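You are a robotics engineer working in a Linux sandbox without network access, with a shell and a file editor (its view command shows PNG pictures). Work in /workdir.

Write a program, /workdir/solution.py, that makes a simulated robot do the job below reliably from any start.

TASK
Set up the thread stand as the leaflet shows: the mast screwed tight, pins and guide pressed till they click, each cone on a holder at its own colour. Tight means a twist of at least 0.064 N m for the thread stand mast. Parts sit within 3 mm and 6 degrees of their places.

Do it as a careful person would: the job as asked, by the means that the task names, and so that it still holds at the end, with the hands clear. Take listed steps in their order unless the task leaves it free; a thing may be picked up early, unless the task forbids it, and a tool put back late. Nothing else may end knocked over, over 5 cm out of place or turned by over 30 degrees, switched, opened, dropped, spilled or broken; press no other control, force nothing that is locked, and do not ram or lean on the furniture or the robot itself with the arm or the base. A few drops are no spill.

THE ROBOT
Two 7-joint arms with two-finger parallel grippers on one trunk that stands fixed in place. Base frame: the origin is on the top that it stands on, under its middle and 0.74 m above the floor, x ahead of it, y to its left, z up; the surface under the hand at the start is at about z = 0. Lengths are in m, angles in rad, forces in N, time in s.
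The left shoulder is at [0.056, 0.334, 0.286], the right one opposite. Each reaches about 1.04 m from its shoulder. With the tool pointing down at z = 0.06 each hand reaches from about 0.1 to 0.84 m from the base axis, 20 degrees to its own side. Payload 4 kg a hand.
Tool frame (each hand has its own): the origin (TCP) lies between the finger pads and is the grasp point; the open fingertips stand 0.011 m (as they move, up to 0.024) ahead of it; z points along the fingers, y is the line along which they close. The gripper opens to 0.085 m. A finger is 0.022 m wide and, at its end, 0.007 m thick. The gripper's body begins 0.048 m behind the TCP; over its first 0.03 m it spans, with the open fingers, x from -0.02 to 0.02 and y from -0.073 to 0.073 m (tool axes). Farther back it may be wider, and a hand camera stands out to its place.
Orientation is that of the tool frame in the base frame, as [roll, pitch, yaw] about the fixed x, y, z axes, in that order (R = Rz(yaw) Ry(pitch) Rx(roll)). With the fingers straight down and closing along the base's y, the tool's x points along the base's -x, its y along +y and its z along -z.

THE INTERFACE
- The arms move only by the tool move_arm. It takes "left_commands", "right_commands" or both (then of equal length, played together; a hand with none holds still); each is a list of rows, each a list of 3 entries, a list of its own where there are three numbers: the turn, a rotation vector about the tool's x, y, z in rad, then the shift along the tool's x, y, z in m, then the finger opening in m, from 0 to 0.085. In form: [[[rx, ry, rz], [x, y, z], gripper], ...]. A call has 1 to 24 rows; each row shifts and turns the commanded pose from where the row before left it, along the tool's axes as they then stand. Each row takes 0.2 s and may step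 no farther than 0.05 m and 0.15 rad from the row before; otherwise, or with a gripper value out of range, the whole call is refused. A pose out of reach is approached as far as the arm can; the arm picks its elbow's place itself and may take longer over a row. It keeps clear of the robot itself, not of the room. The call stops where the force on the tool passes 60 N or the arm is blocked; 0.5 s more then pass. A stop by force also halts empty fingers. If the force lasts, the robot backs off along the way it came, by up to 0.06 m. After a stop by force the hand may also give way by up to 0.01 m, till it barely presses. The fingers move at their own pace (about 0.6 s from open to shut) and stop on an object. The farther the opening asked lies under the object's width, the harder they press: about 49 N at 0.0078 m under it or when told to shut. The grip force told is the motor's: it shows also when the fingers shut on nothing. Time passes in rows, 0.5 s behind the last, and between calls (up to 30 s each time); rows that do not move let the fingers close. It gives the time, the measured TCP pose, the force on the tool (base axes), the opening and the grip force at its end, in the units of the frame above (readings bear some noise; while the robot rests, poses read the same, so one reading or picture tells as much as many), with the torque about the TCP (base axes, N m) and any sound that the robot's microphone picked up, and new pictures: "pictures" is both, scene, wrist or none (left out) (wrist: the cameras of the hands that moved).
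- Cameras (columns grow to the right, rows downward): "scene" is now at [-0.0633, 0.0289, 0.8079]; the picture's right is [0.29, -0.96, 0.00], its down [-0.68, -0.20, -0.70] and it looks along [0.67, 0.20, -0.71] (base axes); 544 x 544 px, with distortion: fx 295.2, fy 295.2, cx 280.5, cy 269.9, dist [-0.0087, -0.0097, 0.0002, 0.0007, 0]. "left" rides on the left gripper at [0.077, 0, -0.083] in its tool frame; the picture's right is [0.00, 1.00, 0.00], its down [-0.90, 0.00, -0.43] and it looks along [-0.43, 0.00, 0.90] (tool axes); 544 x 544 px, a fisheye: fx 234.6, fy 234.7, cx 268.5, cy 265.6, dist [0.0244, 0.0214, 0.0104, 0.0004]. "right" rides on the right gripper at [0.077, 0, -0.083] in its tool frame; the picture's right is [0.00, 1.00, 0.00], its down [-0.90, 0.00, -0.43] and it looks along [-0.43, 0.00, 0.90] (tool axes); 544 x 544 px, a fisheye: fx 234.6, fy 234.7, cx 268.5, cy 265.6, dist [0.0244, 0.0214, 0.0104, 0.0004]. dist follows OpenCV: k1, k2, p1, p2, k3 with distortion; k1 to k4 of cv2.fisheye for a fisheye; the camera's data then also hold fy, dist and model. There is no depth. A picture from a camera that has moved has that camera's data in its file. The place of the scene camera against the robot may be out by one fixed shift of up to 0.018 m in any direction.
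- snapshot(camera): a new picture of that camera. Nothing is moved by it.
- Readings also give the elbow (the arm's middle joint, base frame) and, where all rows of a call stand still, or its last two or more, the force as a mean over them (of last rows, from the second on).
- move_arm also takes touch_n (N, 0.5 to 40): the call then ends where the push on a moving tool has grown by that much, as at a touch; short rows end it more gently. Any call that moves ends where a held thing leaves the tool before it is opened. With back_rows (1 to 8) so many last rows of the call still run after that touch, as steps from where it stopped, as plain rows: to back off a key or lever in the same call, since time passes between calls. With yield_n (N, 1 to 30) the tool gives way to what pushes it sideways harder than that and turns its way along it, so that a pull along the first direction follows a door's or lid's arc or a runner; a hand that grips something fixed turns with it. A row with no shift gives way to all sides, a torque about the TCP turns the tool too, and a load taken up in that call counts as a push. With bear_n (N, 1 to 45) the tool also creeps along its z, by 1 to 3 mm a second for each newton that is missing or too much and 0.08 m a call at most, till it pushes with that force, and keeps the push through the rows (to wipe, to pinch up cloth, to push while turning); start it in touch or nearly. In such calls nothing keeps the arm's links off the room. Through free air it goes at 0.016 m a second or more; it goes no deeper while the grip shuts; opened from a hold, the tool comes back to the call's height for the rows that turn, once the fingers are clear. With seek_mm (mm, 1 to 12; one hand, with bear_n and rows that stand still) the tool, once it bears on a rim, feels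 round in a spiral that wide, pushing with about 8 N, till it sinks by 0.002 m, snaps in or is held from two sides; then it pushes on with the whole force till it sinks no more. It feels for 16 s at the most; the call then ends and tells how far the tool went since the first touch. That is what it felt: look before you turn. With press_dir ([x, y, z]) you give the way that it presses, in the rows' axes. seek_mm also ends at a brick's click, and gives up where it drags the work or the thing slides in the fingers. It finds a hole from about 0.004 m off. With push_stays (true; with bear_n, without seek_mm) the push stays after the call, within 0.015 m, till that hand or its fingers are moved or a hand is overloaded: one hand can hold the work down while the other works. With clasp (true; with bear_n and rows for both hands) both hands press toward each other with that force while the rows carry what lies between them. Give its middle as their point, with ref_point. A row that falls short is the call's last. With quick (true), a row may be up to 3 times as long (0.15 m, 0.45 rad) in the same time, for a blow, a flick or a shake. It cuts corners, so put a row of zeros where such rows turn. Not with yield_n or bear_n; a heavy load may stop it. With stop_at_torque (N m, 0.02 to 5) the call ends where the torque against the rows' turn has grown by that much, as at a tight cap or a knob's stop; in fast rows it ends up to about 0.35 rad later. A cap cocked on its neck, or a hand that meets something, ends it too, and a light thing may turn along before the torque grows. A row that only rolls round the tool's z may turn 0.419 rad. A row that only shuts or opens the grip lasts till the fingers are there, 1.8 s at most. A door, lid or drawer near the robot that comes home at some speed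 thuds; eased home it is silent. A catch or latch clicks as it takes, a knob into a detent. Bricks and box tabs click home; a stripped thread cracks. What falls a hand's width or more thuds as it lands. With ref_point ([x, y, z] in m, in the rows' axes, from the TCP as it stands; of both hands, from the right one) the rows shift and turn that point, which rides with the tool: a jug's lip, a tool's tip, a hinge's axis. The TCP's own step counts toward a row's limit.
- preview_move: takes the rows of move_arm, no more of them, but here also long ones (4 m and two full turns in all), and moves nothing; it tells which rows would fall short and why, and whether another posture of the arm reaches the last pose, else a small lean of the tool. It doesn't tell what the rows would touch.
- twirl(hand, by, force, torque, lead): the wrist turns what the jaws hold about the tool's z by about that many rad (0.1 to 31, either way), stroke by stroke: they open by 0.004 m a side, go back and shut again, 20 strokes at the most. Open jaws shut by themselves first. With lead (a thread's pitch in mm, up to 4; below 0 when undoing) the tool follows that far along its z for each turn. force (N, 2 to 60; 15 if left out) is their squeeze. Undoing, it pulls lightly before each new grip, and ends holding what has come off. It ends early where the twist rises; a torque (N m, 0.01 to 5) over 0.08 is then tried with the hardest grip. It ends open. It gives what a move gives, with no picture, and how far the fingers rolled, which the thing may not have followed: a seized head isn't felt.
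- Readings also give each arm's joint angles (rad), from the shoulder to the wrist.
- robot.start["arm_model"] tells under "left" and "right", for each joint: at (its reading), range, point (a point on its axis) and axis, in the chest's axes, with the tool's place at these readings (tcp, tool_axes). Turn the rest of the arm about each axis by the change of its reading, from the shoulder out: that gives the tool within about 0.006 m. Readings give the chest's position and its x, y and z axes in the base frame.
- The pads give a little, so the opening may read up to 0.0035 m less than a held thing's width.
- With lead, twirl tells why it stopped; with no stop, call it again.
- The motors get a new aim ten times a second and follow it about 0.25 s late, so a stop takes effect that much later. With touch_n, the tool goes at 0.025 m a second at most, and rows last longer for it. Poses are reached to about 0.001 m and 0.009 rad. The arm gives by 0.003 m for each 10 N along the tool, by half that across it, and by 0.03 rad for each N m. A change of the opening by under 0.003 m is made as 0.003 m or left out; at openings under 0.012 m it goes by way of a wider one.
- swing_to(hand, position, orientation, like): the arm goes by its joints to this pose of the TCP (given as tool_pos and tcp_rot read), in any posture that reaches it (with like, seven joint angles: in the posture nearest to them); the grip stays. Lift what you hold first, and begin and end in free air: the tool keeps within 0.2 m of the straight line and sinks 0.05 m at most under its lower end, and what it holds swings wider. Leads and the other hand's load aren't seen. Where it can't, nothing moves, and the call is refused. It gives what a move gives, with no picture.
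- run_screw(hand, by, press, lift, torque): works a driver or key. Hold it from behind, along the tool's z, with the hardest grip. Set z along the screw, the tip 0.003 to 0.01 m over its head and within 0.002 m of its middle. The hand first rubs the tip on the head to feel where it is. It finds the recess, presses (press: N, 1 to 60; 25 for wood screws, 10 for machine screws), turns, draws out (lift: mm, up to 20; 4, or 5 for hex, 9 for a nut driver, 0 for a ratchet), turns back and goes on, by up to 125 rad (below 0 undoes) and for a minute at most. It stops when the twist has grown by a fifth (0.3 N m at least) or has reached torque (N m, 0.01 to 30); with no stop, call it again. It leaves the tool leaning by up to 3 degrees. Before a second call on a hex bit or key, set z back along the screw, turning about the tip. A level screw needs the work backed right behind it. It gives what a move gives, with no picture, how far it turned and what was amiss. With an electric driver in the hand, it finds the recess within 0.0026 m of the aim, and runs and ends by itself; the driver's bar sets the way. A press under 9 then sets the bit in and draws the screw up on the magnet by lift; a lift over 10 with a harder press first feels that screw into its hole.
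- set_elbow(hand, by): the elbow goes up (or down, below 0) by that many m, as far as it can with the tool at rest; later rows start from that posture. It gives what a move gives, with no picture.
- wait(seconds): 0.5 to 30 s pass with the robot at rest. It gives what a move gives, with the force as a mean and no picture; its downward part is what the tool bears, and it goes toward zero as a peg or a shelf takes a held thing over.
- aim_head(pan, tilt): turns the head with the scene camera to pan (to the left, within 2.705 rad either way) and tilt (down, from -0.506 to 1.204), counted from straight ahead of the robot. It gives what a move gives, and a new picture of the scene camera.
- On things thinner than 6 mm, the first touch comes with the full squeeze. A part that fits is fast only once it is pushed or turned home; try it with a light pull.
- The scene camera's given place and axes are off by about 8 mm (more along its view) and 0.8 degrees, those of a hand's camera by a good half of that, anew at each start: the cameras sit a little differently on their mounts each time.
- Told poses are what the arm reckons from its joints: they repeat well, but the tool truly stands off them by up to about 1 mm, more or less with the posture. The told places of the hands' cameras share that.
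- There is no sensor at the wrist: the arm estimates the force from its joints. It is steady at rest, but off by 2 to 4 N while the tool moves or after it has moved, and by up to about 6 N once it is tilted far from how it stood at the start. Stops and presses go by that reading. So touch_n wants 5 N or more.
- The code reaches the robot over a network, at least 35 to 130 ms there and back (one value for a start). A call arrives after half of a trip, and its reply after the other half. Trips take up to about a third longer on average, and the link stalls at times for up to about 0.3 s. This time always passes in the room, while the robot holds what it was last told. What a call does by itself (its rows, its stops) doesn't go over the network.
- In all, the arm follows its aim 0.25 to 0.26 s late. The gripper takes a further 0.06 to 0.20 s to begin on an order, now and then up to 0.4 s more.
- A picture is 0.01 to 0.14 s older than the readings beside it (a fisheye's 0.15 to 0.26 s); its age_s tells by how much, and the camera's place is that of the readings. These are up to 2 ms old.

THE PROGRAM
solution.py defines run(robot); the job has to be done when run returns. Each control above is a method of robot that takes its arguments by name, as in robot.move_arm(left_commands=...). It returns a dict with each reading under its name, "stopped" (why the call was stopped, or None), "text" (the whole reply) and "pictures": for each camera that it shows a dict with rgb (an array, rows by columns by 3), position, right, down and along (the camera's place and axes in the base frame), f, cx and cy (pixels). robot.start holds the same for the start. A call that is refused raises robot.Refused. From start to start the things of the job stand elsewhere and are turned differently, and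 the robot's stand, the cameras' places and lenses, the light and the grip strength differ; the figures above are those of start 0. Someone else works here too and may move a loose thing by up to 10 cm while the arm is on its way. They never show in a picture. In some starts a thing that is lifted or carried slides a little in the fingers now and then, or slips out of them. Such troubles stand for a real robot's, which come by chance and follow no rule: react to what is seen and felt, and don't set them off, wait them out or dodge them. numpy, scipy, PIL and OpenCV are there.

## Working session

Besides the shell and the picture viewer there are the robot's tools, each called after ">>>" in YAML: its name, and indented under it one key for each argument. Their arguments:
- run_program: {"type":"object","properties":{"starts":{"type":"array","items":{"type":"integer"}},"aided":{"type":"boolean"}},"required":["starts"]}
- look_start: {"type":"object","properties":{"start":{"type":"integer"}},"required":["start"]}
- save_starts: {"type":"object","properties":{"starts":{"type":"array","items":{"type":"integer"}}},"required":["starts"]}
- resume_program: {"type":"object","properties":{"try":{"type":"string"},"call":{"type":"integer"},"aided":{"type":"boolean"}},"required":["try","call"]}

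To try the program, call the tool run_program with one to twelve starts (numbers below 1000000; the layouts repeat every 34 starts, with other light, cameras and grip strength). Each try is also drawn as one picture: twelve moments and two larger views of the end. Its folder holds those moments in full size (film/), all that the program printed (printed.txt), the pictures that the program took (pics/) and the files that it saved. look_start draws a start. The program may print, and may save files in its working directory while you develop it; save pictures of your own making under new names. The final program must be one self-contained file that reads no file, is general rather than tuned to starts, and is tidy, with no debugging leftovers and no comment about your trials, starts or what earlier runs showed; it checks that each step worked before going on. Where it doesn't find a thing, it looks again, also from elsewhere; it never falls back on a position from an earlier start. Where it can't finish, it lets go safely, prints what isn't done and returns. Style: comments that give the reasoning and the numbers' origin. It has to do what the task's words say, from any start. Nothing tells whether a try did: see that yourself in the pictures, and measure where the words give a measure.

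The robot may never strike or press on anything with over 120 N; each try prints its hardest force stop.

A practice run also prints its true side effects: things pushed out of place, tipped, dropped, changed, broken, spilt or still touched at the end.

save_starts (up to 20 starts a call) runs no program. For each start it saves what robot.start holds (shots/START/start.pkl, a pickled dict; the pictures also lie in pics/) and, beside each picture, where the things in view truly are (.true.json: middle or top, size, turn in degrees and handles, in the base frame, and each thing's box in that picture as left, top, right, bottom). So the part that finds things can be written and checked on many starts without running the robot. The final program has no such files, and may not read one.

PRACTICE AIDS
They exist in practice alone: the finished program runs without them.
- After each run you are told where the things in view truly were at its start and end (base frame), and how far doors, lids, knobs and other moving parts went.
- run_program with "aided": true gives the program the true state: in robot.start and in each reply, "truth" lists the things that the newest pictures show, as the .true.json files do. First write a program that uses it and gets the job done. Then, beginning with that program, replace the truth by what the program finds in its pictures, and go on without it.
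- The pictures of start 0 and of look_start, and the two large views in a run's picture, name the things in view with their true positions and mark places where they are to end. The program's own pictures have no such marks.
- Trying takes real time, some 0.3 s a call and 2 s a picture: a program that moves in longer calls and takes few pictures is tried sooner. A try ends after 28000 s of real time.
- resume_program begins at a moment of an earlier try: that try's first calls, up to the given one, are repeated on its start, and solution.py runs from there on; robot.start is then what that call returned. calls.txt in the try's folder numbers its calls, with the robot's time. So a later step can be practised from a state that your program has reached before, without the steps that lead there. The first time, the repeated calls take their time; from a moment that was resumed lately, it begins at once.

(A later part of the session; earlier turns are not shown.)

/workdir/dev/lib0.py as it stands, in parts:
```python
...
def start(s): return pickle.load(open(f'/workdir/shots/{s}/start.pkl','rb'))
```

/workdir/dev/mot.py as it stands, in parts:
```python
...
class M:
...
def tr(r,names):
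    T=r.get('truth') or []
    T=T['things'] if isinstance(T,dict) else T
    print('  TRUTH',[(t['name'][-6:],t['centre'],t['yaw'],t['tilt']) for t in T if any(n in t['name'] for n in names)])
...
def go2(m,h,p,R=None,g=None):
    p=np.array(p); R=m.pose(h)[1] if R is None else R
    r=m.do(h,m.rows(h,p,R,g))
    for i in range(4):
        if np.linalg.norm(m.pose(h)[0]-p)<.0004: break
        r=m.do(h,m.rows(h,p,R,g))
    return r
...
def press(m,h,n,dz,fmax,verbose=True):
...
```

```bash
cd /workdir; tail -3 runs/014_start20/calls.txt; cat dev/mot.py > solution.py; cat >> solution.py <<'E'
def run(robot):
    m=M(robot); m.g['right']=0
    h='right'; G=lambda *a:go2(m,h,*a)
    print(robot.start['text'][-300:])
    press(m,h,8,.0015,20)
    press(m,h,22,-.0015,250)
    tr(robot.snapshot(camera='scene'),['guide','mast','foot'])
E
```

```text
407 498.4 s move_arm
408 498.6 s snapshot
409 498.7 s snapshot
```

>>> resume_program:
  try: "runs/014_start20"
  call: 406
  aided: true

```text
start 20: the program ran to its end; ended at 522 s after 31 calls; force stops 0; side effects: ts guide is still touched; picture: runs/015_start20/film.png
truly, at the start (base frame, m): thread stand foot middle [0.44, -0.086, 0.023], turned 85.0 degrees; cone holder middle [0.619, 0.015, 0.027], turned 106.0 degrees; red thread cone middle [0.507, 0.057, 0.048], turned 93.0 degrees; cone holder middle [0.646, 0.131, 0.027], turned 167.0 degrees; yellow thread cone middle [0.543, 0.209, 0.048], turned 90.0 degrees; cone holder middle [0.628, 0.241, 0.027], turned 170.0 degrees; blue thread cone middle [0.44, 0.189, 0.048], turned 62.0 degrees; thread stand mast middle [0.623, -0.306, 0.089], turned 90.0 degrees; spool pin middle [0.624, -0.141, 0.052], turned 90.0 degrees;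 spool pin middle [0.624, -0.194, 0.052], turned 90.0 degrees; spool pin middle [0.624, -0.247, 0.052], turned 90.0 degrees; thread guide middle [0.522, -0.251, 0.018], turned 90.0 degrees; thread stand project board middle [0.494, -0.041, 0.013], turned 90.0 degrees; thread stand leaflet middle [0.161, -0.024, 0.133], turned 90.0 degrees
truly, at the end (base frame, m): thread stand foot middle [0.439, -0.086, 0.028], turned 85.0 degrees; cone holder middle [0.409, -0.129, 0.054], turned 106.0 degrees; red thread cone middle [0.408, -0.128, 0.079], turned 92.0 degrees; cone holder middle [0.646, 0.131, 0.027], turned 167.0 degrees; yellow thread cone middle [0.543, 0.209, 0.048], turned 90.0 degrees; cone holder middle [0.628, 0.241, 0.027], turned 170.0 degrees; blue thread cone middle [0.44, 0.189, 0.048], turned 62.0 degrees; thread stand mast middle [0.439, -0.086, 0.11], turned 99.0 degrees; spool pin middle [0.409, -0.129, 0.067], turned 93.0 degrees; spool pin middle [0.624, -0.194, 0.052], turned 90.0 degrees; spool pin middle [0.624, -0.247, 0.052], turned 90.0 degrees; thread guide middle [0.439, -0.086, 0.189], turned 90.0 degrees; thread stand project board middle [0.494, -0.041, 0.013], turned 90.0 degrees; thread stand leaflet middle [0.161, -0.024, 0.133], turned 90.0 degrees
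: [1.36, 1.065, 1.761, 1.682, -1.052, 1.679, -2.738]
right_elbow: [0.1502, 0.03, 0.4849]
right joints allow a turn about the tool's z of: [0.349, -6.283]
chest position: [-0.0003, 0.0, 0.2858]
chest axes: [[1.0, 0.0, 0.0004], [0.0, 1.0, -0.0001], [-0.0004, 0.0001, 1.0]]
head pan, tilt: [0.049, 0.77]
[0.4415, -0.0867, 0.2045] [-0.8 -1.5  1.9] []
[0.4414, -0.0869, 0.2045] [-0.2  0.4  5.6] []
[0.4416, -0.0868, 0.2044] [-2.3  0.2  8.1] []
[0.4412, -0.0866, 0.2034] [-1.7 -0.1 10.3] ['heard:snap']
[0.4413, -0.0866, 0.2034] [-3.3 -0.2 12.8] []
[0.4414, -0.0866, 0.2033] [-4.2 -0.4 16.5] []
[0.4414, -0.0866, 0.2033] [-4.6 -0.6 18.8] []
[0.4414, -0.0866, 0.2033] [-5.4 -0.5 23. ] []
  end [0.4414, -0.0866, 0.2033] [-5.4 -0.5 23. ]
[0.4415, -0.0866, 0.2033] [ 0.6 -0.1 -4.1] []
[0.4415, -0.0866, 0.2033] [ 1.2  0.1 -6.2] []
[0.4415, -0.0866, 0.2033] [  1.7   0.3 -10.3] []
[0.4415, -0.0866, 0.2033] [  2.3   0.1 -12.5] []
[0.4414, -0.0867, 0.2033] [  5.1   0.6 -16.8] []
[0.4415, -0.0866, 0.2033] [  3.9   0.5 -18.2] []
[0.4413, -0.0867, 0.2033] [  6.2   0.7 -22.7] []
[0.4415, -0.0866, 0.2033] [  4.9   0.8 -24.3] []
[0.4415, -0.0866, 0.2033] [  5.6   1.  -28.5] []
[0.4414, -0.0866, 0.2033] [  5.9   0.6 -30.4] []
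[0.4414, -0.0866, 0.2033] [  6.6   0.8 -34.4] []
[0.4413, -0.0866, 0.2033] [  6.9   0.8 -36.6] []
[0.4412, -0.0866, 0.2033] [  7.5   1.  -40.6] []
[0.4411, -0.0866, 0.2033] [  8.2   1.  -42.9] []
[0.441, -0.0866, 0.2033] [  9.4   1.4 -46.8] []
[0.441, -0.0866, 0.2033] [  9.9   1.4 -48.8] []
[0.4409, -0.0866, 0.2034] [ 10.7   1.6 -52.9] []
[0.4408, -0.0867, 0.2034] [ 10.9   1.1 -55. ] []
[0.4397, -0.0866, 0.2034] [  8.1  -0.7 -59.5] []
[0.4393, -0.0858, 0.2051] [  6.5  -0.2 -64.8] []
[0.4397, -0.0857, 0.2075] [  7.2  -1.3 -63.9] []
[0.4407, -0.0857, 0.2084] [  7.3  -0.9 -63.9] []
  end [0.4407, -0.0857, 0.2084] [  7.3  -0.9 -63.9]
  TRUTH [('d foot', [0.439, -0.086, 0.028], 85.0, 0), ('d mast', [0.439, -0.086, 0.11], 99.0, 0), (' guide', [0.439, -0.086, 0.189], 90.0, 0)]
```

```bash
mkdir -p /workdir/dev/src; cd /workdir/dev; cat > src/10_base.py <<'E'
import itertools
from dataclasses import dataclass, replace
from functools import cached_property

import cv2
import numpy as np
from scipy.spatial.transform import Rotation

# ----------------------------------------------------------------------------------------------
# Small geometry
# ----------------------------------------------------------------------------------------------
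UP = np.array([0.0, 0.0, 1.0])
rad = np.radians


def length(v):
    return np.linalg.norm(v, axis=-1)


def unit(v):
    v = np.asarray(v, float)
    return v / np.maximum(length(v), 1e-12)[..., None]


def turn(vector):
    return Rotation.from_rotvec(vector).as_matrix()


def turn_vector(matrix):
    return Rotation.from_matrix(matrix).as_rotvec()


def about(axis, angle):
    return turn(np.multiply.outer(angle, axis))


def heading(angle):
    return np.stack([np.cos(angle), np.sin(angle), np.zeros_like(angle)], -1)


def angle_between(a, b):
    return np.arccos(np.clip((unit(a) * unit(b)).sum(-1), -1, 1))


def across(axis):
    """Two unit vectors at right angles to axis and to each other."""
    a = unit(np.cross([0, 1, 0] if abs(axis[1]) < 0.8 else [1, 0, 0], axis))
    return a, np.cross(axis, a)


def circle(axis, count):
    """Unit vectors evenly round axis."""
    a, b = across(axis)
    t = np.arange(count) * 2 * np.pi / count
    return np.outer(np.cos(t), a) + np.outer(np.sin(t), b)


def shortest_turn(a, b):
    """The least rotation that takes direction a to direction b."""
    return turn(unit(np.cross(a, b)) * angle_between(a, b))


def at_height(point, z):
    return np.array([point[0], point[1], z])


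@dataclass(frozen=True)
class Pose:
    """A tool pose, or a batch of them: the place p and the axes R (in columns)."""
    p: np.ndarray
    R: np.ndarray

    def __getitem__(self, i):
        return Pose(self.p[i], self.R[i])

    def __len__(self):
        return len(self.p)

    def shifted(self, by):
        return Pose(self.p + by, self.R)

    def local(self, points):
        return (points - self.p[..., None, :]) @ self.R

    def world(self, points):
        return points @ np.swapaxes(self.R, -1, -2) + self.p[..., None, :]


def batch(poses):
    return Pose(np.array([q.p for q in poses]), np.array([q.R for q in poses]))


def pointing_down(place, azimuth):
    """Fingers straight down, the hand's camera looking toward azimuth."""
    return Pose(np.asarray(place, float), about(UP, azimuth) @ np.diag([-1.0, 1.0, -1.0]))


class Trouble(Exception):
    """A step did not work out. Its caller looks again and has another go."""
E
cat > src/30_plan.py <<'E'


# ----------------------------------------------------------------------------------------------
# The hand's shape and the arm's reach
# ----------------------------------------------------------------------------------------------
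UPPER_ARM, FOREARM, WRIST_TO_TCP = 0.4208, 0.3144, 0.3095   # from robot.start["arm_model"]
MOST_REACH = 0.718   # shoulder to wrist; the arm is straight at 0.735
MOST_ROLL = 2.85     # the last joint ends at 3.05 rad
CORNERS = np.array(list(itertools.product((0, 1), repeat=3)))


def fingertip(opening):
    """How far the tips stand ahead of the TCP. They swing on 57 mm links: 24 mm shut, 11 mm open."""
    return 0.024 - 0.0572 * (1 - np.sqrt(1 - (opening / 0.1144 - 0.087) ** 2))


def hand_boxes(opening):
    """The hand as boxes (low corner, high corner) in tool axes, measured in side views of it."""
    tip, y, links = fingertip(opening), opening / 2, 0.062 + 0.13 * opening
    finger = [[(-0.011, y, tip - 0.038), (0.011, y + 0.009, tip)],
              [(-0.015, y, tip - 0.048), (0.015, y + 0.030, tip - 0.036)],
              [(-0.020, max(y - 0.008, 0), -0.05), (0.020, y + 0.042, tip - 0.046)]]
    other = [[(lo[0], -hi[1], lo[2]), (hi[0], -lo[1], hi[2])] for lo, hi in finger]
    return np.array(finger + other + [
        [(-0.020, -links, -0.100), (0.020, links, -0.048)],     # links and palm
        [(-0.037, -0.015, -0.330), (0.037, 0.015, -0.098)],     # the round wrist, as three boxes
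        [(-0.028, -0.028, -0.330), (0.028, 0.028, -0.098)],
        [(-0.015, -0.037, -0.330), (0.015, 0.037, -0.098)],
        [(-0.057, -0.017, -0.120), (-0.030, 0.017, -0.080)],    # box opposite the camera
        [(0.065, -0.014, -0.116), (0.100, 0.014, -0.080)],      # camera
        [(0.030, -0.008, -0.128), (0.070, 0.008, -0.100)],      # its bracket
        [(0.030, -0.045, -0.165), (0.078, 0.045, -0.140)],      # ledge on the wrist
        [(-0.055, -0.055, -0.360), (0.055, 0.055, -0.250)]])    # wrist joint


def hand_corners(opening):
    boxes = hand_boxes(opening)
    return np.concatenate([boxes[:, c, (0, 1, 2)] for c in CORNERS])


def posture(shoulder, pose):
    """Joint angles with the elbow straight up, all counted about the upright arm's z or y."""
    wrist = pose.p - WRIST_TO_TCP * pose.R[..., 2] - shoulder
    swing = np.arctan2(wrist[..., 1], wrist[..., 0])
    cos = (length(wrist) ** 2 - UPPER_ARM ** 2 - FOREARM ** 2) / (2 * UPPER_ARM * FOREARM)
    bend = np.arccos(np.clip(cos, -1, 1))
    lift = angle_between(wrist, UP) - np.arctan2(FOREARM * np.sin(bend), UPPER_ARM + FOREARM * np.cos(bend))
    forearm = about(UP, swing) @ about([0, 1, 0], lift + bend)
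    m = np.swapaxes(forearm, -1, -2) @ pose.R * [-1, -1, 1]
    return np.stack([swing, lift, 0 * swing, bend, np.arctan2(m[..., 1, 2], m[..., 0, 2]),
                     np.arccos(np.clip(m[..., 2, 2], -1, 1)), np.arctan2(m[..., 2, 1], -m[..., 2, 0])], -1)


def strain(shoulder, pose, slack=0.0):
    """0 for an easy pose, rising toward the ends of the arm's range, infinite beyond them."""
    wrist = pose.p - WRIST_TO_TCP * pose.R[..., 2] - shoulder
    q = np.abs(posture(shoulder, pose))
    # Each term is 0 where it begins to be awkward and 1 at the limit. The joints end at 2.53 (elbow),
    # 2.04 (wrist bend) and 3.05; a straight wrist, or one over the shoulder, is singular.
    terms = np.stack([(length(wrist) - 0.66) / (MOST_REACH - 0.66), (0.30 - length(wrist[..., :2])) / 0.12,
                      (q[..., 3] - 2.2) / 0.25, (q[..., 4] - 1.3) / 0.8, (q[..., 5] - 1.7) / 0.25,
                      (0.6 - q[..., 5]) / 0.35, (q[..., 6] - 2.5) / (MOST_ROLL - 2.5), (q[..., 0] - 1.9) / 0.5])
    return np.where(terms.max(0) > 1 + slack, np.inf, (np.maximum(terms, 0) ** 2).sum(0))


def leg(a, b, twist=0.0, step=0.04, least=1):
    """Poses from a (left out) to b on a straight line, turning by twist about the vertical on the way."""
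    rest = turn_vector((about(UP, twist) @ a.R).T @ b.R)
    count = max(least, np.ceil(length(b.p - a.p) / step), np.ceil((abs(twist) + length(rest)) / (3.4 * step)))
    s = np.arange(1, count + 1) / count
    return Pose(a.p + np.outer(s, b.p - a.p), about(UP, s * twist) @ a.R @ turn(np.outer(s, rest)))


def twist_between(a, b):
    """The part of the rotation from a to b that is about the vertical."""
    q = Rotation.from_matrix(b.R @ a.R.T).as_quat(canonical=True)
    return 2 * np.arctan2(q[2], q[3])


def rows_for(start, legs, opening):
    rows = []
    for poses in legs:
        for i in range(len(poses)):
            q = poses[i]
            rows.append([turn_vector(start.R.T @ q.R).tolist(), (start.R.T @ (q.p - start.p)).tolist(), opening])
            start = q
    return rows
E
cat > src/collect1.py <<'E'
import pickle
def run(robot):
    last=dict(robot.start)
    T=last['truth']; T=T['things'] if isinstance(T,dict) else T
    foot=np.array([t['centre'] for t in T if 'foot' in t['name']][0]); bd=[t for t in T if 'board' in t['name']][0]
    bc=np.array(bd['centre']); bu=heading(rad(bd['yaw']))
    pose=lambda h:Pose(np.array(last[h+'_tool_pos']),Rotation.from_euler('xyz',last[h+'_tcp_rot']).as_matrix())
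    S={'left':np.array([.06,.33,.286]),'right':np.array([.06,-.33,.286])}
    sg={'left':np.array([-1,1,1,1,1,1,1]),'right':np.array([1,1,-1,1,-1,1,-1])}
    def go(h,b,g=.085):
        a=pose(h); t0=twist_between(a,b); q0=last[h+'_joint angles'][6]*sg[h][6]; best=None
        for tw in (t0,t0-2*np.pi,t0+2*np.pi):
            L=leg(a,b,tw); q=np.unwrap(np.r_[q0,posture(S[h],L)[:,6]])
            if best is None or abs(q[-1])<best[0]: best=(abs(q[-1]),L)
        rows=rows_for(a,[best[1]],g)+[[[0,0,0],[0,0,0],g]]*2
        for i in range(0,len(rows),24):
            r=robot.move_arm(**{h+'_commands':rows[i:i+24]}); last.update(r)
            if r['stopped']: print('STOP',r['stopped'])
        print(h,np.round(b.p,2),'err',np.round(length(pose(h).p-b.p)*1000,1),'q',np.round(np.array(last[h+'_joint angles'])*sg[h],2),'mine',np.round(posture(S[h],b),2))
    def park(h):
        s=1 if h=='left' else -1
        return pointing_down(at_height(S[h]+.40*heading(s*rad(45)),.36),s*rad(45)+np.pi)
    for h in S:
        a=pose(h); go(h,Pose(at_height(a.p,.36),a.R))
    for h in S:
        b=park(h)
        try:
            r=robot.swing_to(hand=h,position=b.p.tolist(),orientation=Rotation.from_matrix(b.R).as_euler('xyz').tolist(),like=(posture(S[h],b)*sg[h]).tolist()); last.update(r); print('swung',r['stopped'],r['time_s'],np.round(np.array(last[h+'_joint angles'])*sg[h],2))
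        except robot.Refused as e: print('refused',e); go(h,b)
    pics=[]
    def snap(h,name):
        r=robot.snapshot(camera=h); p=dict(r['pictures'][h]); p.update(name=name,hand=h,tool=(pose(h).p,pose(h).R) if h!='scene' else None,opening=.085,truth=r['truth']); pics.append(p)
    robot.aim_head(pan=float(np.arctan2(bc[1],bc[0])),tilt=.95); snap('scene','scene')
    for h in S:
        d=foot-S[h]; az=np.arctan2(d[1],d[0])+np.pi
        for k,(z,a) in enumerate([(.33,-100),(.22,-100),(.13,-100),(.13,0),(.13,100),(.22,100)]):
            go(h,pointing_down(at_height(foot,z),az+rad(a)))
            if k: snap(h,f'cal{k}')
        for k,u in enumerate((.2,-.17)):
            c=bc+u*bu; d=c-S[h]
            if length(d[:2])>.69: continue
            az=np.arctan2(d[1],d[0])+np.pi
            for a in (70,-70):
                go(h,pointing_down(at_height(c,.21),az+rad(a))); snap(h,f'sur{k}')
        a=pose(h); go(h,Pose(at_height(a.p+(S[h]-a.p)*.2,.33),a.R)); go(h,park(h))
    pickle.dump(pics,open('pics.pkl','wb'))
E
cat src/10_base.py src/30_plan.py src/collect1.py > ../solution.py
```

```text
(no output)
```

>>> run_program:
  starts: [2,29,15,10]
  aided: true

```text
start 2: the program ran to its end; ended at 90 s after 45 calls; force stops 0; side effects: none; picture: runs/016_start2/film.png
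truly, at the start (base frame, m): thread stand foot middle [0.488, -0.007, 0.023], turned 135.0 degrees; cone holder middle [0.503, 0.157, 0.027], turned 135.0 degrees; red thread cone middle [0.392, 0.086, 0.048], turned -161.0 degrees; cone holder middle [0.448, 0.213, 0.027], turned 135.0 degrees; yellow thread cone middle [0.258, 0.278, 0.02], turned 46.0 degrees; cone holder middle [0.377, 0.305, 0.027], turned 150.0 degrees; blue thread cone middle [0.318, 0.12, 0.048], turned 135.0 degrees; thread stand mast middle [0.767, -0.103, 0.089], turned 135.0 degrees; spool pin middle [0.651, 0.014, 0.052], turned 135.0 degrees; spool pin middle [0.688, -0.023, 0.052], turned 135.0 degrees; spool pin middle [0.725, -0.061, 0.052], turned 135.0 degrees; thread guide middle [0.619, -0.131, 0.018], turned -121.0 degrees; thread stand leaflet middle [0.279, -0.201, 0.133], turned 133.0 degrees; thread stand project board middle [0.488, -0.007, 0.013], turned 135.0 degrees
truly, at the end (base frame, m): thread stand foot middle [0.488, -0.007, 0.023], turned 135.0 degrees; cone holder middle [0.503, 0.157, 0.027], turned 135.0 degrees; red thread cone middle [0.392, 0.086, 0.048], turned -161.0 degrees; cone holder middle [0.448, 0.213, 0.027], turned 135.0 degrees; yellow thread cone middle [0.258, 0.278, 0.02], turned 46.0 degrees; cone holder middle [0.377, 0.305, 0.027], turned 150.0 degrees; blue thread cone middle [0.318, 0.12, 0.048], turned 135.0 degrees; thread stand mast middle [0.767, -0.103, 0.089], turned 135.0 degrees; spool pin middle [0.651, 0.014, 0.052], turned 135.0 degrees; spool pin middle [0.688, -0.023, 0.052], turned 135.0 degrees; spool pin middle [0.725, -0.061, 0.052], turned 135.0 degrees; thread guide middle [0.619, -0.131, 0.018], turned -121.0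 degrees
]
left [ 0.49 -0.01  0.13] err 0.8 q [-0.29  0.84 -0.72  1.38  0.57  1.13  1.33] mine [-0.67  0.72 -0.    1.4   0.    1.02  1.75]
left [ 0.49 -0.01  0.13] err 0.7 q [-0.51  0.74 -0.27  1.4   0.21  1.03 -0.15] mine [-0.67  0.72 -0.    1.4   0.    1.02  0.  ]
left [ 0.49 -0.01  0.13] err 0.5 q [-0.76  0.72  0.17  1.41 -0.12  1.03 -1.65] mine [-0.67  0.72 -0.    1.4   0.    1.02 -1.75]
left [ 0.49 -0.01  0.22] err 0.7 q [-0.76  0.62  0.18  1.26 -0.11  1.26 -1.66] mine [-0.67  0.62 -0.    1.26  0.    1.25 -1.75]
left [0.35 0.13 0.21] err 0.6 q [-0.67  0.21  0.09  1.96 -0.02  0.97 -1.2 ] mine [-0.6   0.21 -0.    1.96  0.    0.97 -1.22]
left [0.35 0.13 0.21] err 0.9 q [-0.33  0.23 -0.32  1.96  0.08  0.97  1.13] mine [-0.6   0.21 -0.    1.96  0.    0.97  1.22]
left [0.29 0.17 0.33] err 0.7 q [-0.26 -0.07 -0.3   1.84 -0.02  1.36  1.26] mine [-0.6  -0.07 -0.    1.85 -0.01  1.36  1.23]
left [0.34 0.61 0.36] err 0.3 q [ 0.46  0.21  0.42  1.46 -0.09  1.48  0.1 ] mine [0.79 0.21 0.   1.45 0.   1.48 0.  ]
right [ 0.49 -0.01  0.33] err 1.8 q [ 0.47  0.58  0.37  1.01 -0.2   1.58  1.88] mine [0.65 0.56 0.   1.03 0.   1.56 1.75]
right [ 0.49 -0.01  0.22] err 0.9 q [ 0.44  0.64  0.37  1.29 -0.23  1.25  1.91] mine [0.65 0.6  0.   1.3  0.   1.24 1.75]
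right [ 0.49 -0.01  0.13] err 1.0 q [ 0.44  0.73  0.36  1.43 -0.28  1.03  1.96] mine [0.65 0.7  0.   1.44 0.   1.   1.75]
right [ 0.49 -0.01  0.13] err 0.8 q [ 0.23  0.84  0.78  1.42 -0.62  1.13  0.46] mine [0.65 0.7  0.   1.44 0.   1.   0.  ]
right [ 0.49 -0.01  0.13] err 0.4 q [ 0.1   1.02  1.16  1.41 -0.93  1.32 -1.08] mine [ 0.65  0.7   0.    1.44  0.    1.   -1.75]
right [ 0.49 -0.01  0.22] err 0.3 q [ 0.11  0.91  1.23  1.27 -0.84  1.5  -1.16] mine [ 0.65  0.6   0.    1.3   0.    1.24 -1.75]
right [0.35 0.13 0.21] err 1.0 q [ 0.52  0.9   1.13  1.25 -0.79  1.45 -0.68] mine [ 1.02  0.63  0.    1.28  0.    1.23 -1.22]
right [0.35 0.13 0.21] err 0.6 q [ 0.7   0.71  0.59  1.26 -0.39  1.28  1.5 ] mine [1.02 0.63 0.   1.28 0.   1.23 1.22]
right [ 0.61 -0.13  0.21] err 2.0 q [-0.04  0.92  0.99  1.07 -0.73  1.48 -0.78] mine [ 0.35  0.73  0.    1.1   0.    1.31 -1.22]
right [ 0.61 -0.13  0.21] err 1.3 q [ 0.13  0.78  0.48  1.09 -0.34  1.34  1.43] mine [0.35 0.73 0.   1.1  0.   1.31 1.22]
right [ 0.5  -0.17  0.33] err 1.0 q [ 0.02  0.43  0.53  1.3  -0.21  1.46  1.4 ] mine [0.35 0.38 0.   1.31 0.   1.45 1.22]
right [ 0.34 -0.61  0.36] err 3.1 q [-0.97  0.21  0.23  1.44 -0.05  1.48  0.05] mine [-0.79  0.21 -0.    1.45  0.    1.48  0.  ]

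start 29: the program ran to its end; ended at 93 s after 45 calls; force stops 0; side effects: none; picture: runs/016_start29/film.png
truly, at the start (base frame, m): thread stand foot middle [0.495, -0.016, 0.023], turned 134.0 degrees; cone holder middle [0.548, 0.154, 0.027], turned -31.0 degrees; red thread cone middle [0.402, 0.078, 0.048], turned -27.0 degrees; cone holder middle [0.461, 0.205, 0.027], turned 134.0 degrees; yellow thread cone middle [0.36, 0.242, 0.048], turned -98.0 degrees; cone holder middle [0.429, 0.288, 0.027], turned -171.0 degrees; blue thread cone middle [0.308, 0.091, 0.048], turned 59.0 degrees; thread stand mast middle [0.772, -0.118, 0.089], turned 134.0 degrees; spool pin middle [0.658, 0.002, 0.052], turned 134.0 degrees; spool pin middle [0.695, -0.037, 0.052], turned 134.0 degrees; spool pin middle [0.732, -0.075, 0.052], turned 134.0 degrees; thread guide middle [0.647, -0.155, 0.018], turned -98.0 degrees; thread stand project board middle [0.495, -0.016, 0.013], turned 134.0 degrees; gift box leaflet middle [0.701, -0.855, 0.133], turned 135.0 degrees
truly, at the end (base frame, m): thread stand foot middle [0.495, -0.016, 0.023], turned 134.0 degrees; cone holder middle [0.548, 0.154, 0.027], turned -31.0 degrees; red thread cone middle [0.402, 0.078, 0.048], turned -27.0 degrees; cone holder middle [0.461, 0.205, 0.027], turned 134.0 degrees; yellow thread cone middle [0.36, 0.242, 0.048], turned -98.0 degrees; cone holder middle [0.429, 0.288, 0.027], turned -171.0 degrees; blue thread cone middle [0.308, 0.091, 0.048], turned 59.0 degrees; thread stand mast middle [0.772, -0.118, 0.089], turned 134.0 degrees; spool pin middle [0.658, 0.002, 0.052], turned 134.0 degrees; spool pin middle [0.695, -0.037, 0.052], turned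 134.0 degrees; spool pin middle [0.732, -0.075, 0.052], turned 134.0 degrees; thread guide middle [0.647, -0.155, 0.018], turned -98.0 degrees
[ 0.5  -0.02  0.13] err 0.7 q [-0.3   0.86 -0.72  1.34  0.58  1.15  1.34] mine [-0.67  0.74 -0.    1.36  0.    1.05  1.75]
left [ 0.5  -0.02  0.13] err 0.5 q [-0.52  0.76 -0.28  1.35  0.22  1.06 -0.16] mine [-0.67  0.74 -0.    1.36  0.    1.05  0.  ]
left [ 0.5  -0.02  0.13] err 0.6 q [-0.76  0.74  0.16  1.36 -0.12  1.05 -1.66] mine [-0.67  0.74 -0.    1.36  0.    1.05 -1.75]
left [ 0.5  -0.02  0.22] err 0.5 q [-0.76  0.65  0.17  1.22 -0.1   1.29 -1.66] mine [-0.67  0.65 -0.    1.21  0.    1.28 -1.75]
left [0.36 0.13 0.21] err 1.0 q [-0.66  0.23  0.07  1.93 -0.02  0.98 -1.2 ] mine [-0.6   0.23 -0.    1.93  0.    0.98 -1.22]
left [0.36 0.13 0.21] err 1.2 q [-0.3   0.26 -0.36  1.92  0.11  0.98  1.1 ] mine [-0.6   0.23 -0.    1.93  0.    0.98  1.22]
left [0.3  0.17 0.33] err 0.8 q [-0.22 -0.04 -0.35  1.83 -0.02  1.35  1.25] mine [-0.6  -0.05 -0.    1.84  0.    1.35  1.22]
left [0.34 0.61 0.36] err 1.5 q [ 0.49  0.21  0.38  1.46 -0.08  1.49  0.08] mine [0.79 0.21 0.   1.45 0.   1.48 0.  ]
right [ 0.5  -0.02  0.33] err 3.7 q [ 0.45  0.58  0.37  1.03 -0.21  1.56  1.87] mine [0.63 0.56 0.   1.03 0.   1.56 1.75]
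right [ 0.5  -0.02  0.22] err 0.7 q [ 0.42  0.64  0.38  1.28 -0.23  1.26  1.92] mine [0.63 0.6  0.   1.3  0.   1.24 1.75]
right [ 0.5  -0.02  0.13] err 0.5 q [ 0.44  0.73  0.33  1.42 -0.26  1.03  1.94] mine [0.63 0.7  0.   1.44 0.   1.01 1.75]
right [ 0.5  -0.02  0.13] err 0.8 q [ 0.2   0.85  0.79  1.42 -0.62  1.14  0.46] mine [0.63 0.7  0.   1.44 0.   1.01 0.  ]
right [ 0.5  -0.02  0.13] err 0.4 q [ 0.08  1.    1.15  1.42 -0.92  1.3  -1.09] mine [ 0.63  0.7   0.    1.44  0.    1.01 -1.75]
right [ 0.5  -0.02  0.22] err 0.7 q [ 0.09  0.9   1.21  1.27 -0.83  1.49 -1.17] mine [ 0.63  0.6   0.    1.3   0.    1.24 -1.75]
right [0.36 0.13 0.21] err 0.7 q [ 0.49  0.89  1.12  1.26 -0.78  1.44 -0.69] mine [ 1.    0.63  0.    1.28  0.    1.23 -1.22]
right [0.36 0.13 0.21] err 0.7 q [ 0.7   0.7   0.56  1.26 -0.37  1.28  1.49] mine [1.   0.63 0.   1.28 0.   1.23 1.22]
right [ 0.61 -0.14  0.21] err 0.4 q [-0.06  0.92  0.97  1.07 -0.71  1.47 -0.8 ] mine [ 0.33  0.73  0.    1.09  0.    1.32 -1.22]
right [ 0.61 -0.14  0.21] err 0.7 q [ 0.12  0.78  0.46  1.08 -0.32  1.35  1.42] mine [0.33 0.73 0.   1.09 0.   1.32 1.22]
right [ 0.5  -0.18  0.33] err 1.2 q [ 0.    0.43  0.53  1.3  -0.21  1.47  1.4 ] mine [ 0.33  0.38  0.    1.31 -0.    1.45  1.22]
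right [ 0.34 -0.61  0.36] err 1.3 q [-0.95  0.22  0.21  1.44 -0.05  1.48  0.05] mine [-0.79  0.21 -0.    1.45  0.    1.48  0.  ]

start 15: the program ran to its end; ended at 94 s after 44 calls; force stops 0; side effects: none; picture: runs/016_start15/film.png
truly, at the start (base frame, m): thread stand foot middle [0.455, 0.236, 0.023], turned 180.0 degrees; cone holder middle [0.369, 0.379, 0.027], turned -177.0 degrees; red thread cone middle [0.291, 0.285, 0.048], turned 180.0 degrees; cone holder middle [0.181, 0.412, 0.025], turned 120.0 degrees; yellow thread cone middle [0.136, 0.246, 0.044], turned -85.0 degrees; cone holder middle [0.158, 0.331, 0.027], turned 102.0 degrees; blue thread cone middle [0.245, 0.208, 0.048], turned 180.0 degrees; thread stand mast middle [0.722, 0.364, 0.089], turned 180.0 degrees; spool pin middle [0.557, 0.365, 0.052], turned 180.0 degrees; spool pin middle [0.61, 0.364, 0.052], turned 180.0 degrees; spool pin middle [0.663, 0.364, 0.052], turned 180.0 degrees; thread guide middle [0.67, 0.228, 0.018], turned -88.0 degrees; thread stand leaflet middle [0.462, -0.083, 0.133], turned -179.0 degrees; thread stand project board middle [0.455, 0.236, 0.013], turned 180.0 degrees
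truly, at the end (base frame, m): thread stand foot middle [0.455, 0.236, 0.023], turned 180.0 degrees; cone holder middle [0.369, 0.379, 0.027], turned -177.0 degrees; red thread cone middle [0.291, 0.285, 0.048], turned 180.0 degrees; cone holder middle [0.181, 0.412, 0.025], turned 120.0 degrees; yellow thread cone middle [0.136, 0.246, 0.044], turned -85.0 degrees; cone holder middle [0.158, 0.331, 0.027], turned 102.0 degrees; blue thread cone middle [0.245, 0.208, 0.048], turned 180.0 degrees; thread stand mast middle [0.722, 0.364, 0.089], turned 180.0 degrees; spool pin middle [0.557, 0.365, 0.052], turned 180.0 degrees; spool pin middle [0.61, 0.364, 0.052], turned 180.0 degrees; spool pin middle [0.663, 0.364, 0.052], turned 180.0 degrees; thread guide middle [0.67, 0.228, 0.018], turned -88.0 degrees
.32 -0.    1.77  0.    1.05  1.75]
left [0.46 0.24 0.13] err 0.7 q [ 0.15  0.52 -0.53  1.89  0.35  0.82  1.42] mine [-0.23  0.46 -0.    1.91  0.    0.78  1.75]
left [0.46 0.24 0.13] err 0.7 q [-0.19  0.46 -0.06  1.9   0.04  0.78 -0.03] mine [-0.23  0.46 -0.    1.91  0.    0.78  0.  ]
left [0.46 0.24 0.13] err 1.0 q [-0.52  0.47  0.41  1.92 -0.25  0.8  -1.49] mine [-0.23  0.46 -0.    1.91  0.    0.78 -1.75]
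left [0.46 0.24 0.22] err 0.3 q [-0.57  0.34  0.45  1.78 -0.16  1.07 -1.57] mine [-0.23  0.32 -0.    1.77  0.    1.05 -1.75]
left [0.26 0.24 0.21] err 0.6 q [-0.71 -0.1   0.25  2.3   0.03  0.94 -1.25] mine [-0.45 -0.09 -0.    2.29  0.    0.94 -1.22]
left [0.26 0.24 0.21] err 0.9 q [-0.96 -0.11  0.46  2.3   0.07  0.94  1.13] mine [-0.45 -0.09 -0.    2.29  0.    0.94  1.22]
left [0.62 0.24 0.21] err 1.8 q [-0.59  0.83  0.93  1.17 -0.64  1.44 -0.8 ] mine [-0.16  0.7  -0.    1.16  0.    1.29 -1.22]
left [0.62 0.24 0.21] err 0.4 q [-0.35  0.71  0.38  1.17 -0.25  1.3   1.39] mine [-0.16  0.7  -0.    1.16  0.    1.29  1.22]
left [0.51 0.25 0.33] err 0.4 q [-0.44  0.36  0.42  1.37 -0.14  1.44  1.36] mine [-0.16  0.35 -0.    1.35  0.    1.43  1.22]
left [0.34 0.61 0.36] err 0.6 q [ 0.05  0.28  1.01  1.47 -0.24  1.52  0.27] mine [0.79 0.21 0.   1.45 0.   1.48 0.  ]
right [0.46 0.24 0.33] err 52.6 q [ 0.92  1.06  0.42  0.04 -0.4   2.05  1.72] mine [0.96 1.1  0.   0.   0.   2.04 1.75]
right [0.46 0.24 0.22] err 1.0 q [ 0.93  1.16  0.39  0.19 -0.37  1.8   1.78] mine [0.96 1.15 0.   0.19 0.   1.8  1.75]
right [0.46 0.24 0.13] err 0.6 q [ 0.87  1.14  0.39  0.55 -0.35  1.49  1.86] mine [0.96 1.11 0.   0.56 0.   1.47 1.75]
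right [0.46 0.24 0.13] err 1.1 q [ 0.82  1.17  0.62  0.55 -0.56  1.51  0.17] mine [0.96 1.11 0.   0.56 0.   1.47 0.  ]
right [0.46 0.24 0.13] err 0.6 q [ 0.78  1.21  0.86  0.55 -0.79  1.56 -1.52] mine [ 0.96  1.11  0.    0.56  0.    1.47 -1.75]
right [0.46 0.24 0.22] err 0.5 q [ 0.91  1.19  0.82  0.17 -0.78  1.83 -1.67] mine [ 0.96  1.15  0.    0.19  0.    1.8  -1.75]
right [0.26 0.24 0.21] err 1.4 q [ 0.9   0.91  0.88  1.   -0.65  1.47 -0.85] mine [ 1.24  0.77  0.    1.03  0.    1.35 -1.22]
right [0.26 0.24 0.21] err 2.0 q [ 1.08  0.8   0.37  1.02 -0.26  1.36  1.37] mine [1.24 0.77 0.   1.03 0.   1.35 1.22]
right [0.22 0.12 0.33] err 0.9 q [ 0.99  0.44  0.41  1.26 -0.17  1.48  1.35] mine [1.24 0.4  0.   1.27 0.   1.46 1.22]
right [ 0.34 -0.61  0.36] err 3.4 q [-0.22  0.23 -0.75  1.47  0.16  1.5  -0.18] mine [-0.79  0.21 -0.    1.45  0.    1.48  0.  ]

start 10: the program ran to its end; ended at 83 s after 41 calls; force stops 0; side effects: none; picture: runs/016_start10/film.png
truly, at the start (base frame, m): thread stand foot middle [0.555, -0.09, 0.023], turned 0.0 degrees; cone holder middle [0.764, -0.019, 0.025], turned -62.0 degrees; red thread cone middle [0.638, 0.115, 0.048], turned 90.0 degrees; cone holder middle [0.765, 0.092, 0.025], turned -75.0 degrees; yellow thread cone middle [0.638, 0.2, 0.048], turned 90.0 degrees; cone holder middle [0.705, 0.229, 0.027], turned 162.0 degrees; blue thread cone middle [0.56, 0.16, 0.048], turned 90.0 degrees; thread stand mast middle [0.72, -0.315, 0.089], turned 90.0 degrees; spool pin middle [0.72, -0.15, 0.052], turned 90.0 degrees; spool pin middle [0.72, -0.203, 0.052], turned 90.0 degrees; spool pin middle [0.72, -0.256, 0.052], turned 90.0 degrees; thread guide middle [0.618, -0.26, 0.018], turned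 90.0 degrees; thread stand leaflet middle [0.269, -0.075, 0.133], turned 98.0 degrees; thread stand project board middle [0.59, -0.05, 0.013], turned 90.0 degrees; cologne carton middle [0.59, -0.595, 0.012], turned 176.0 degrees
truly, at the end (base frame, m): thread stand foot middle [0.555, -0.09, 0.023], turned 0.0 degrees; cone holder middle [0.764, -0.019, 0.025], turned -62.0 degrees; red thread cone middle [0.638, 0.115, 0.048], turned 90.0 degrees; cone holder middle [0.765, 0.092, 0.025], turned -75.0 degrees; yellow thread cone middle [0.638, 0.2, 0.048], turned 90.0 degrees; cone holder middle [0.705, 0.229, 0.027], turned 162.0 degrees; blue thread cone middle [0.56, 0.16, 0.048], turned 90.0 degrees; thread stand mast middle [0.72, -0.315, 0.089], turned 90.0 degrees; spool pin middle [0.72, -0.15, 0.052], turned 90.0 degrees; spool pin middle [0.72, -0.203, 0.052], turned 90.0 degrees; spool pin middle [0.72, -0.256, 0.052], turned 90.0 degrees; thread guide middle [0.618, -0.26, 0.018], turned 90.0 degrees; blue gift box right lid wing middle [0.391, -0.693, 0.002], turned to 0.0 degrees (shut 90.0, open 0.0); gift box leaflet middle [0.142, -0.8, 0.133], turned 90.0 degrees; blue gift box right back ear middle [0.48, -0.682, 0.002], turned to 0.0 degrees (shut 90.0, open 0.0); blue gift box lid flap middle [0.313, -0.8, 0.002], turned to -0.0 degrees (shut 90.0, open 0.0)
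truly, parts that move: blue gift box right lid wing turns from 90 (shut) to 0 (open) degrees: 0 at the start, 0 to 0 on the way, 0 at the end; blue gift box right back ear turns from 90 (shut) to 0 (open) degrees: 0 at the start, 0 to 0 on the way, 0 at the end; blue gift box lid flap turns from 90 (shut) to 0 (open) degrees: -0 at the start, -0 to -0 on the way, -0 at the end
56 -0.09  0.33] err 3.8 q [-0.71  1.05  0.19  0.04 -0.18  2.05  1.75] mine [-0.7   1.07 -0.    0.    0.    2.07  1.75]
left [ 0.56 -0.09  0.22] err 0.9 q [-0.76  0.93  0.19  0.68 -0.15  1.55  1.8 ] mine [-0.7   0.92 -0.    0.69  0.    1.54  1.75]
left [ 0.56 -0.09  0.13] err 0.2 q [-0.76  0.97  0.17  0.87 -0.14  1.31  1.82] mine [-0.7   0.97 -0.    0.88  0.    1.3   1.75]
left [ 0.56 -0.09  0.13] err 0.8 q [-0.89  0.99  0.53  0.9  -0.45  1.34  0.23] mine [-0.7   0.97 -0.    0.88  0.    1.3   0.  ]
left [ 0.56 -0.09  0.13] err 0.4 q [-1.    1.06  0.86  0.9  -0.72  1.43 -1.4 ] mine [-0.7   0.97 -0.    0.88  0.    1.3  -1.75]
left [ 0.56 -0.09  0.22] err 1.3 q [-0.94  0.99  0.85  0.7  -0.69  1.64 -1.48] mine [-0.7   0.92 -0.    0.69  0.    1.54 -1.75]
left [0.59 0.15 0.21] err 1.0 q [-0.76  0.78  0.88  1.23 -0.58  1.39 -0.82] mine [-0.33  0.67 -0.    1.22  0.    1.26 -1.22]
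left [0.59 0.15 0.21] err 1.3 q [-0.49  0.67  0.31  1.24 -0.21  1.26  1.37] mine [-0.33  0.67 -0.    1.22  0.    1.26  1.22]
left [0.48 0.19 0.33] err 0.8 q [-0.54  0.33  0.31  1.4  -0.1   1.43  1.32] mine [-0.32  0.33 -0.    1.39 -0.    1.42  1.22]
left [0.34 0.61 0.36] err 1.3 q [ 0.04  0.28  1.01  1.48 -0.24  1.51  0.26] mine [0.79 0.21 0.   1.45 0.   1.48 0.  ]
right [ 0.56 -0.09  0.33] err 2.0 q [ 0.33  0.61  0.27  0.95 -0.15  1.6   1.84] mine [0.45 0.59 0.   0.96 0.   1.59 1.75]
right [ 0.56 -0.09  0.22] err 0.3 q [ 0.3   0.66  0.28  1.23 -0.18  1.28  1.87] mine [0.45 0.64 0.   1.24 0.   1.26 1.75]
right [ 0.56 -0.09  0.13] err 0.8 q [ 0.32  0.74  0.24  1.38 -0.19  1.04  1.89] mine [0.45 0.73 0.   1.38 0.   1.03 1.75]
right [ 0.56 -0.09  0.13] err 1.4 q [ 0.09  0.84  0.69  1.36 -0.55  1.14  0.39] mine [0.45 0.73 0.   1.38 0.   1.03 0.  ]
right [ 0.56 -0.09  0.13] err 0.7 q [-0.05  0.98  1.06  1.36 -0.86  1.28 -1.15] mine [ 0.45  0.73  0.    1.38  0.    1.03 -1.75]
right [ 0.56 -0.09  0.22] err 0.3 q [-0.04  0.89  1.12  1.21 -0.78  1.48 -1.22] mine [ 0.45  0.64  0.    1.24  0.    1.26 -1.75]
right [ 0.59 -0.22  0.21] err 1.3 q [-0.26  0.82  0.98  1.27 -0.67  1.38 -0.75] mine [ 0.2   0.62  0.    1.3   0.    1.22 -1.22]
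right [ 0.59 -0.22  0.21] err 0.5 q [-0.01  0.66  0.4   1.29 -0.25  1.24  1.4 ] mine [0.2  0.62 0.   1.3  0.   1.22 1.22]
right [ 0.48 -0.24  0.33] err 1.3 q [-0.12  0.33  0.47  1.42 -0.15  1.42  1.36] mine [0.2  0.29 0.   1.44 0.   1.41 1.22]
right [ 0.34 -0.61  0.36] err 2.5 q [-0.94  0.21  0.19  1.45 -0.04  1.48  0.04] mine [-0.79  0.21 -0.    1.45  0.    1.48  0.  ]
```

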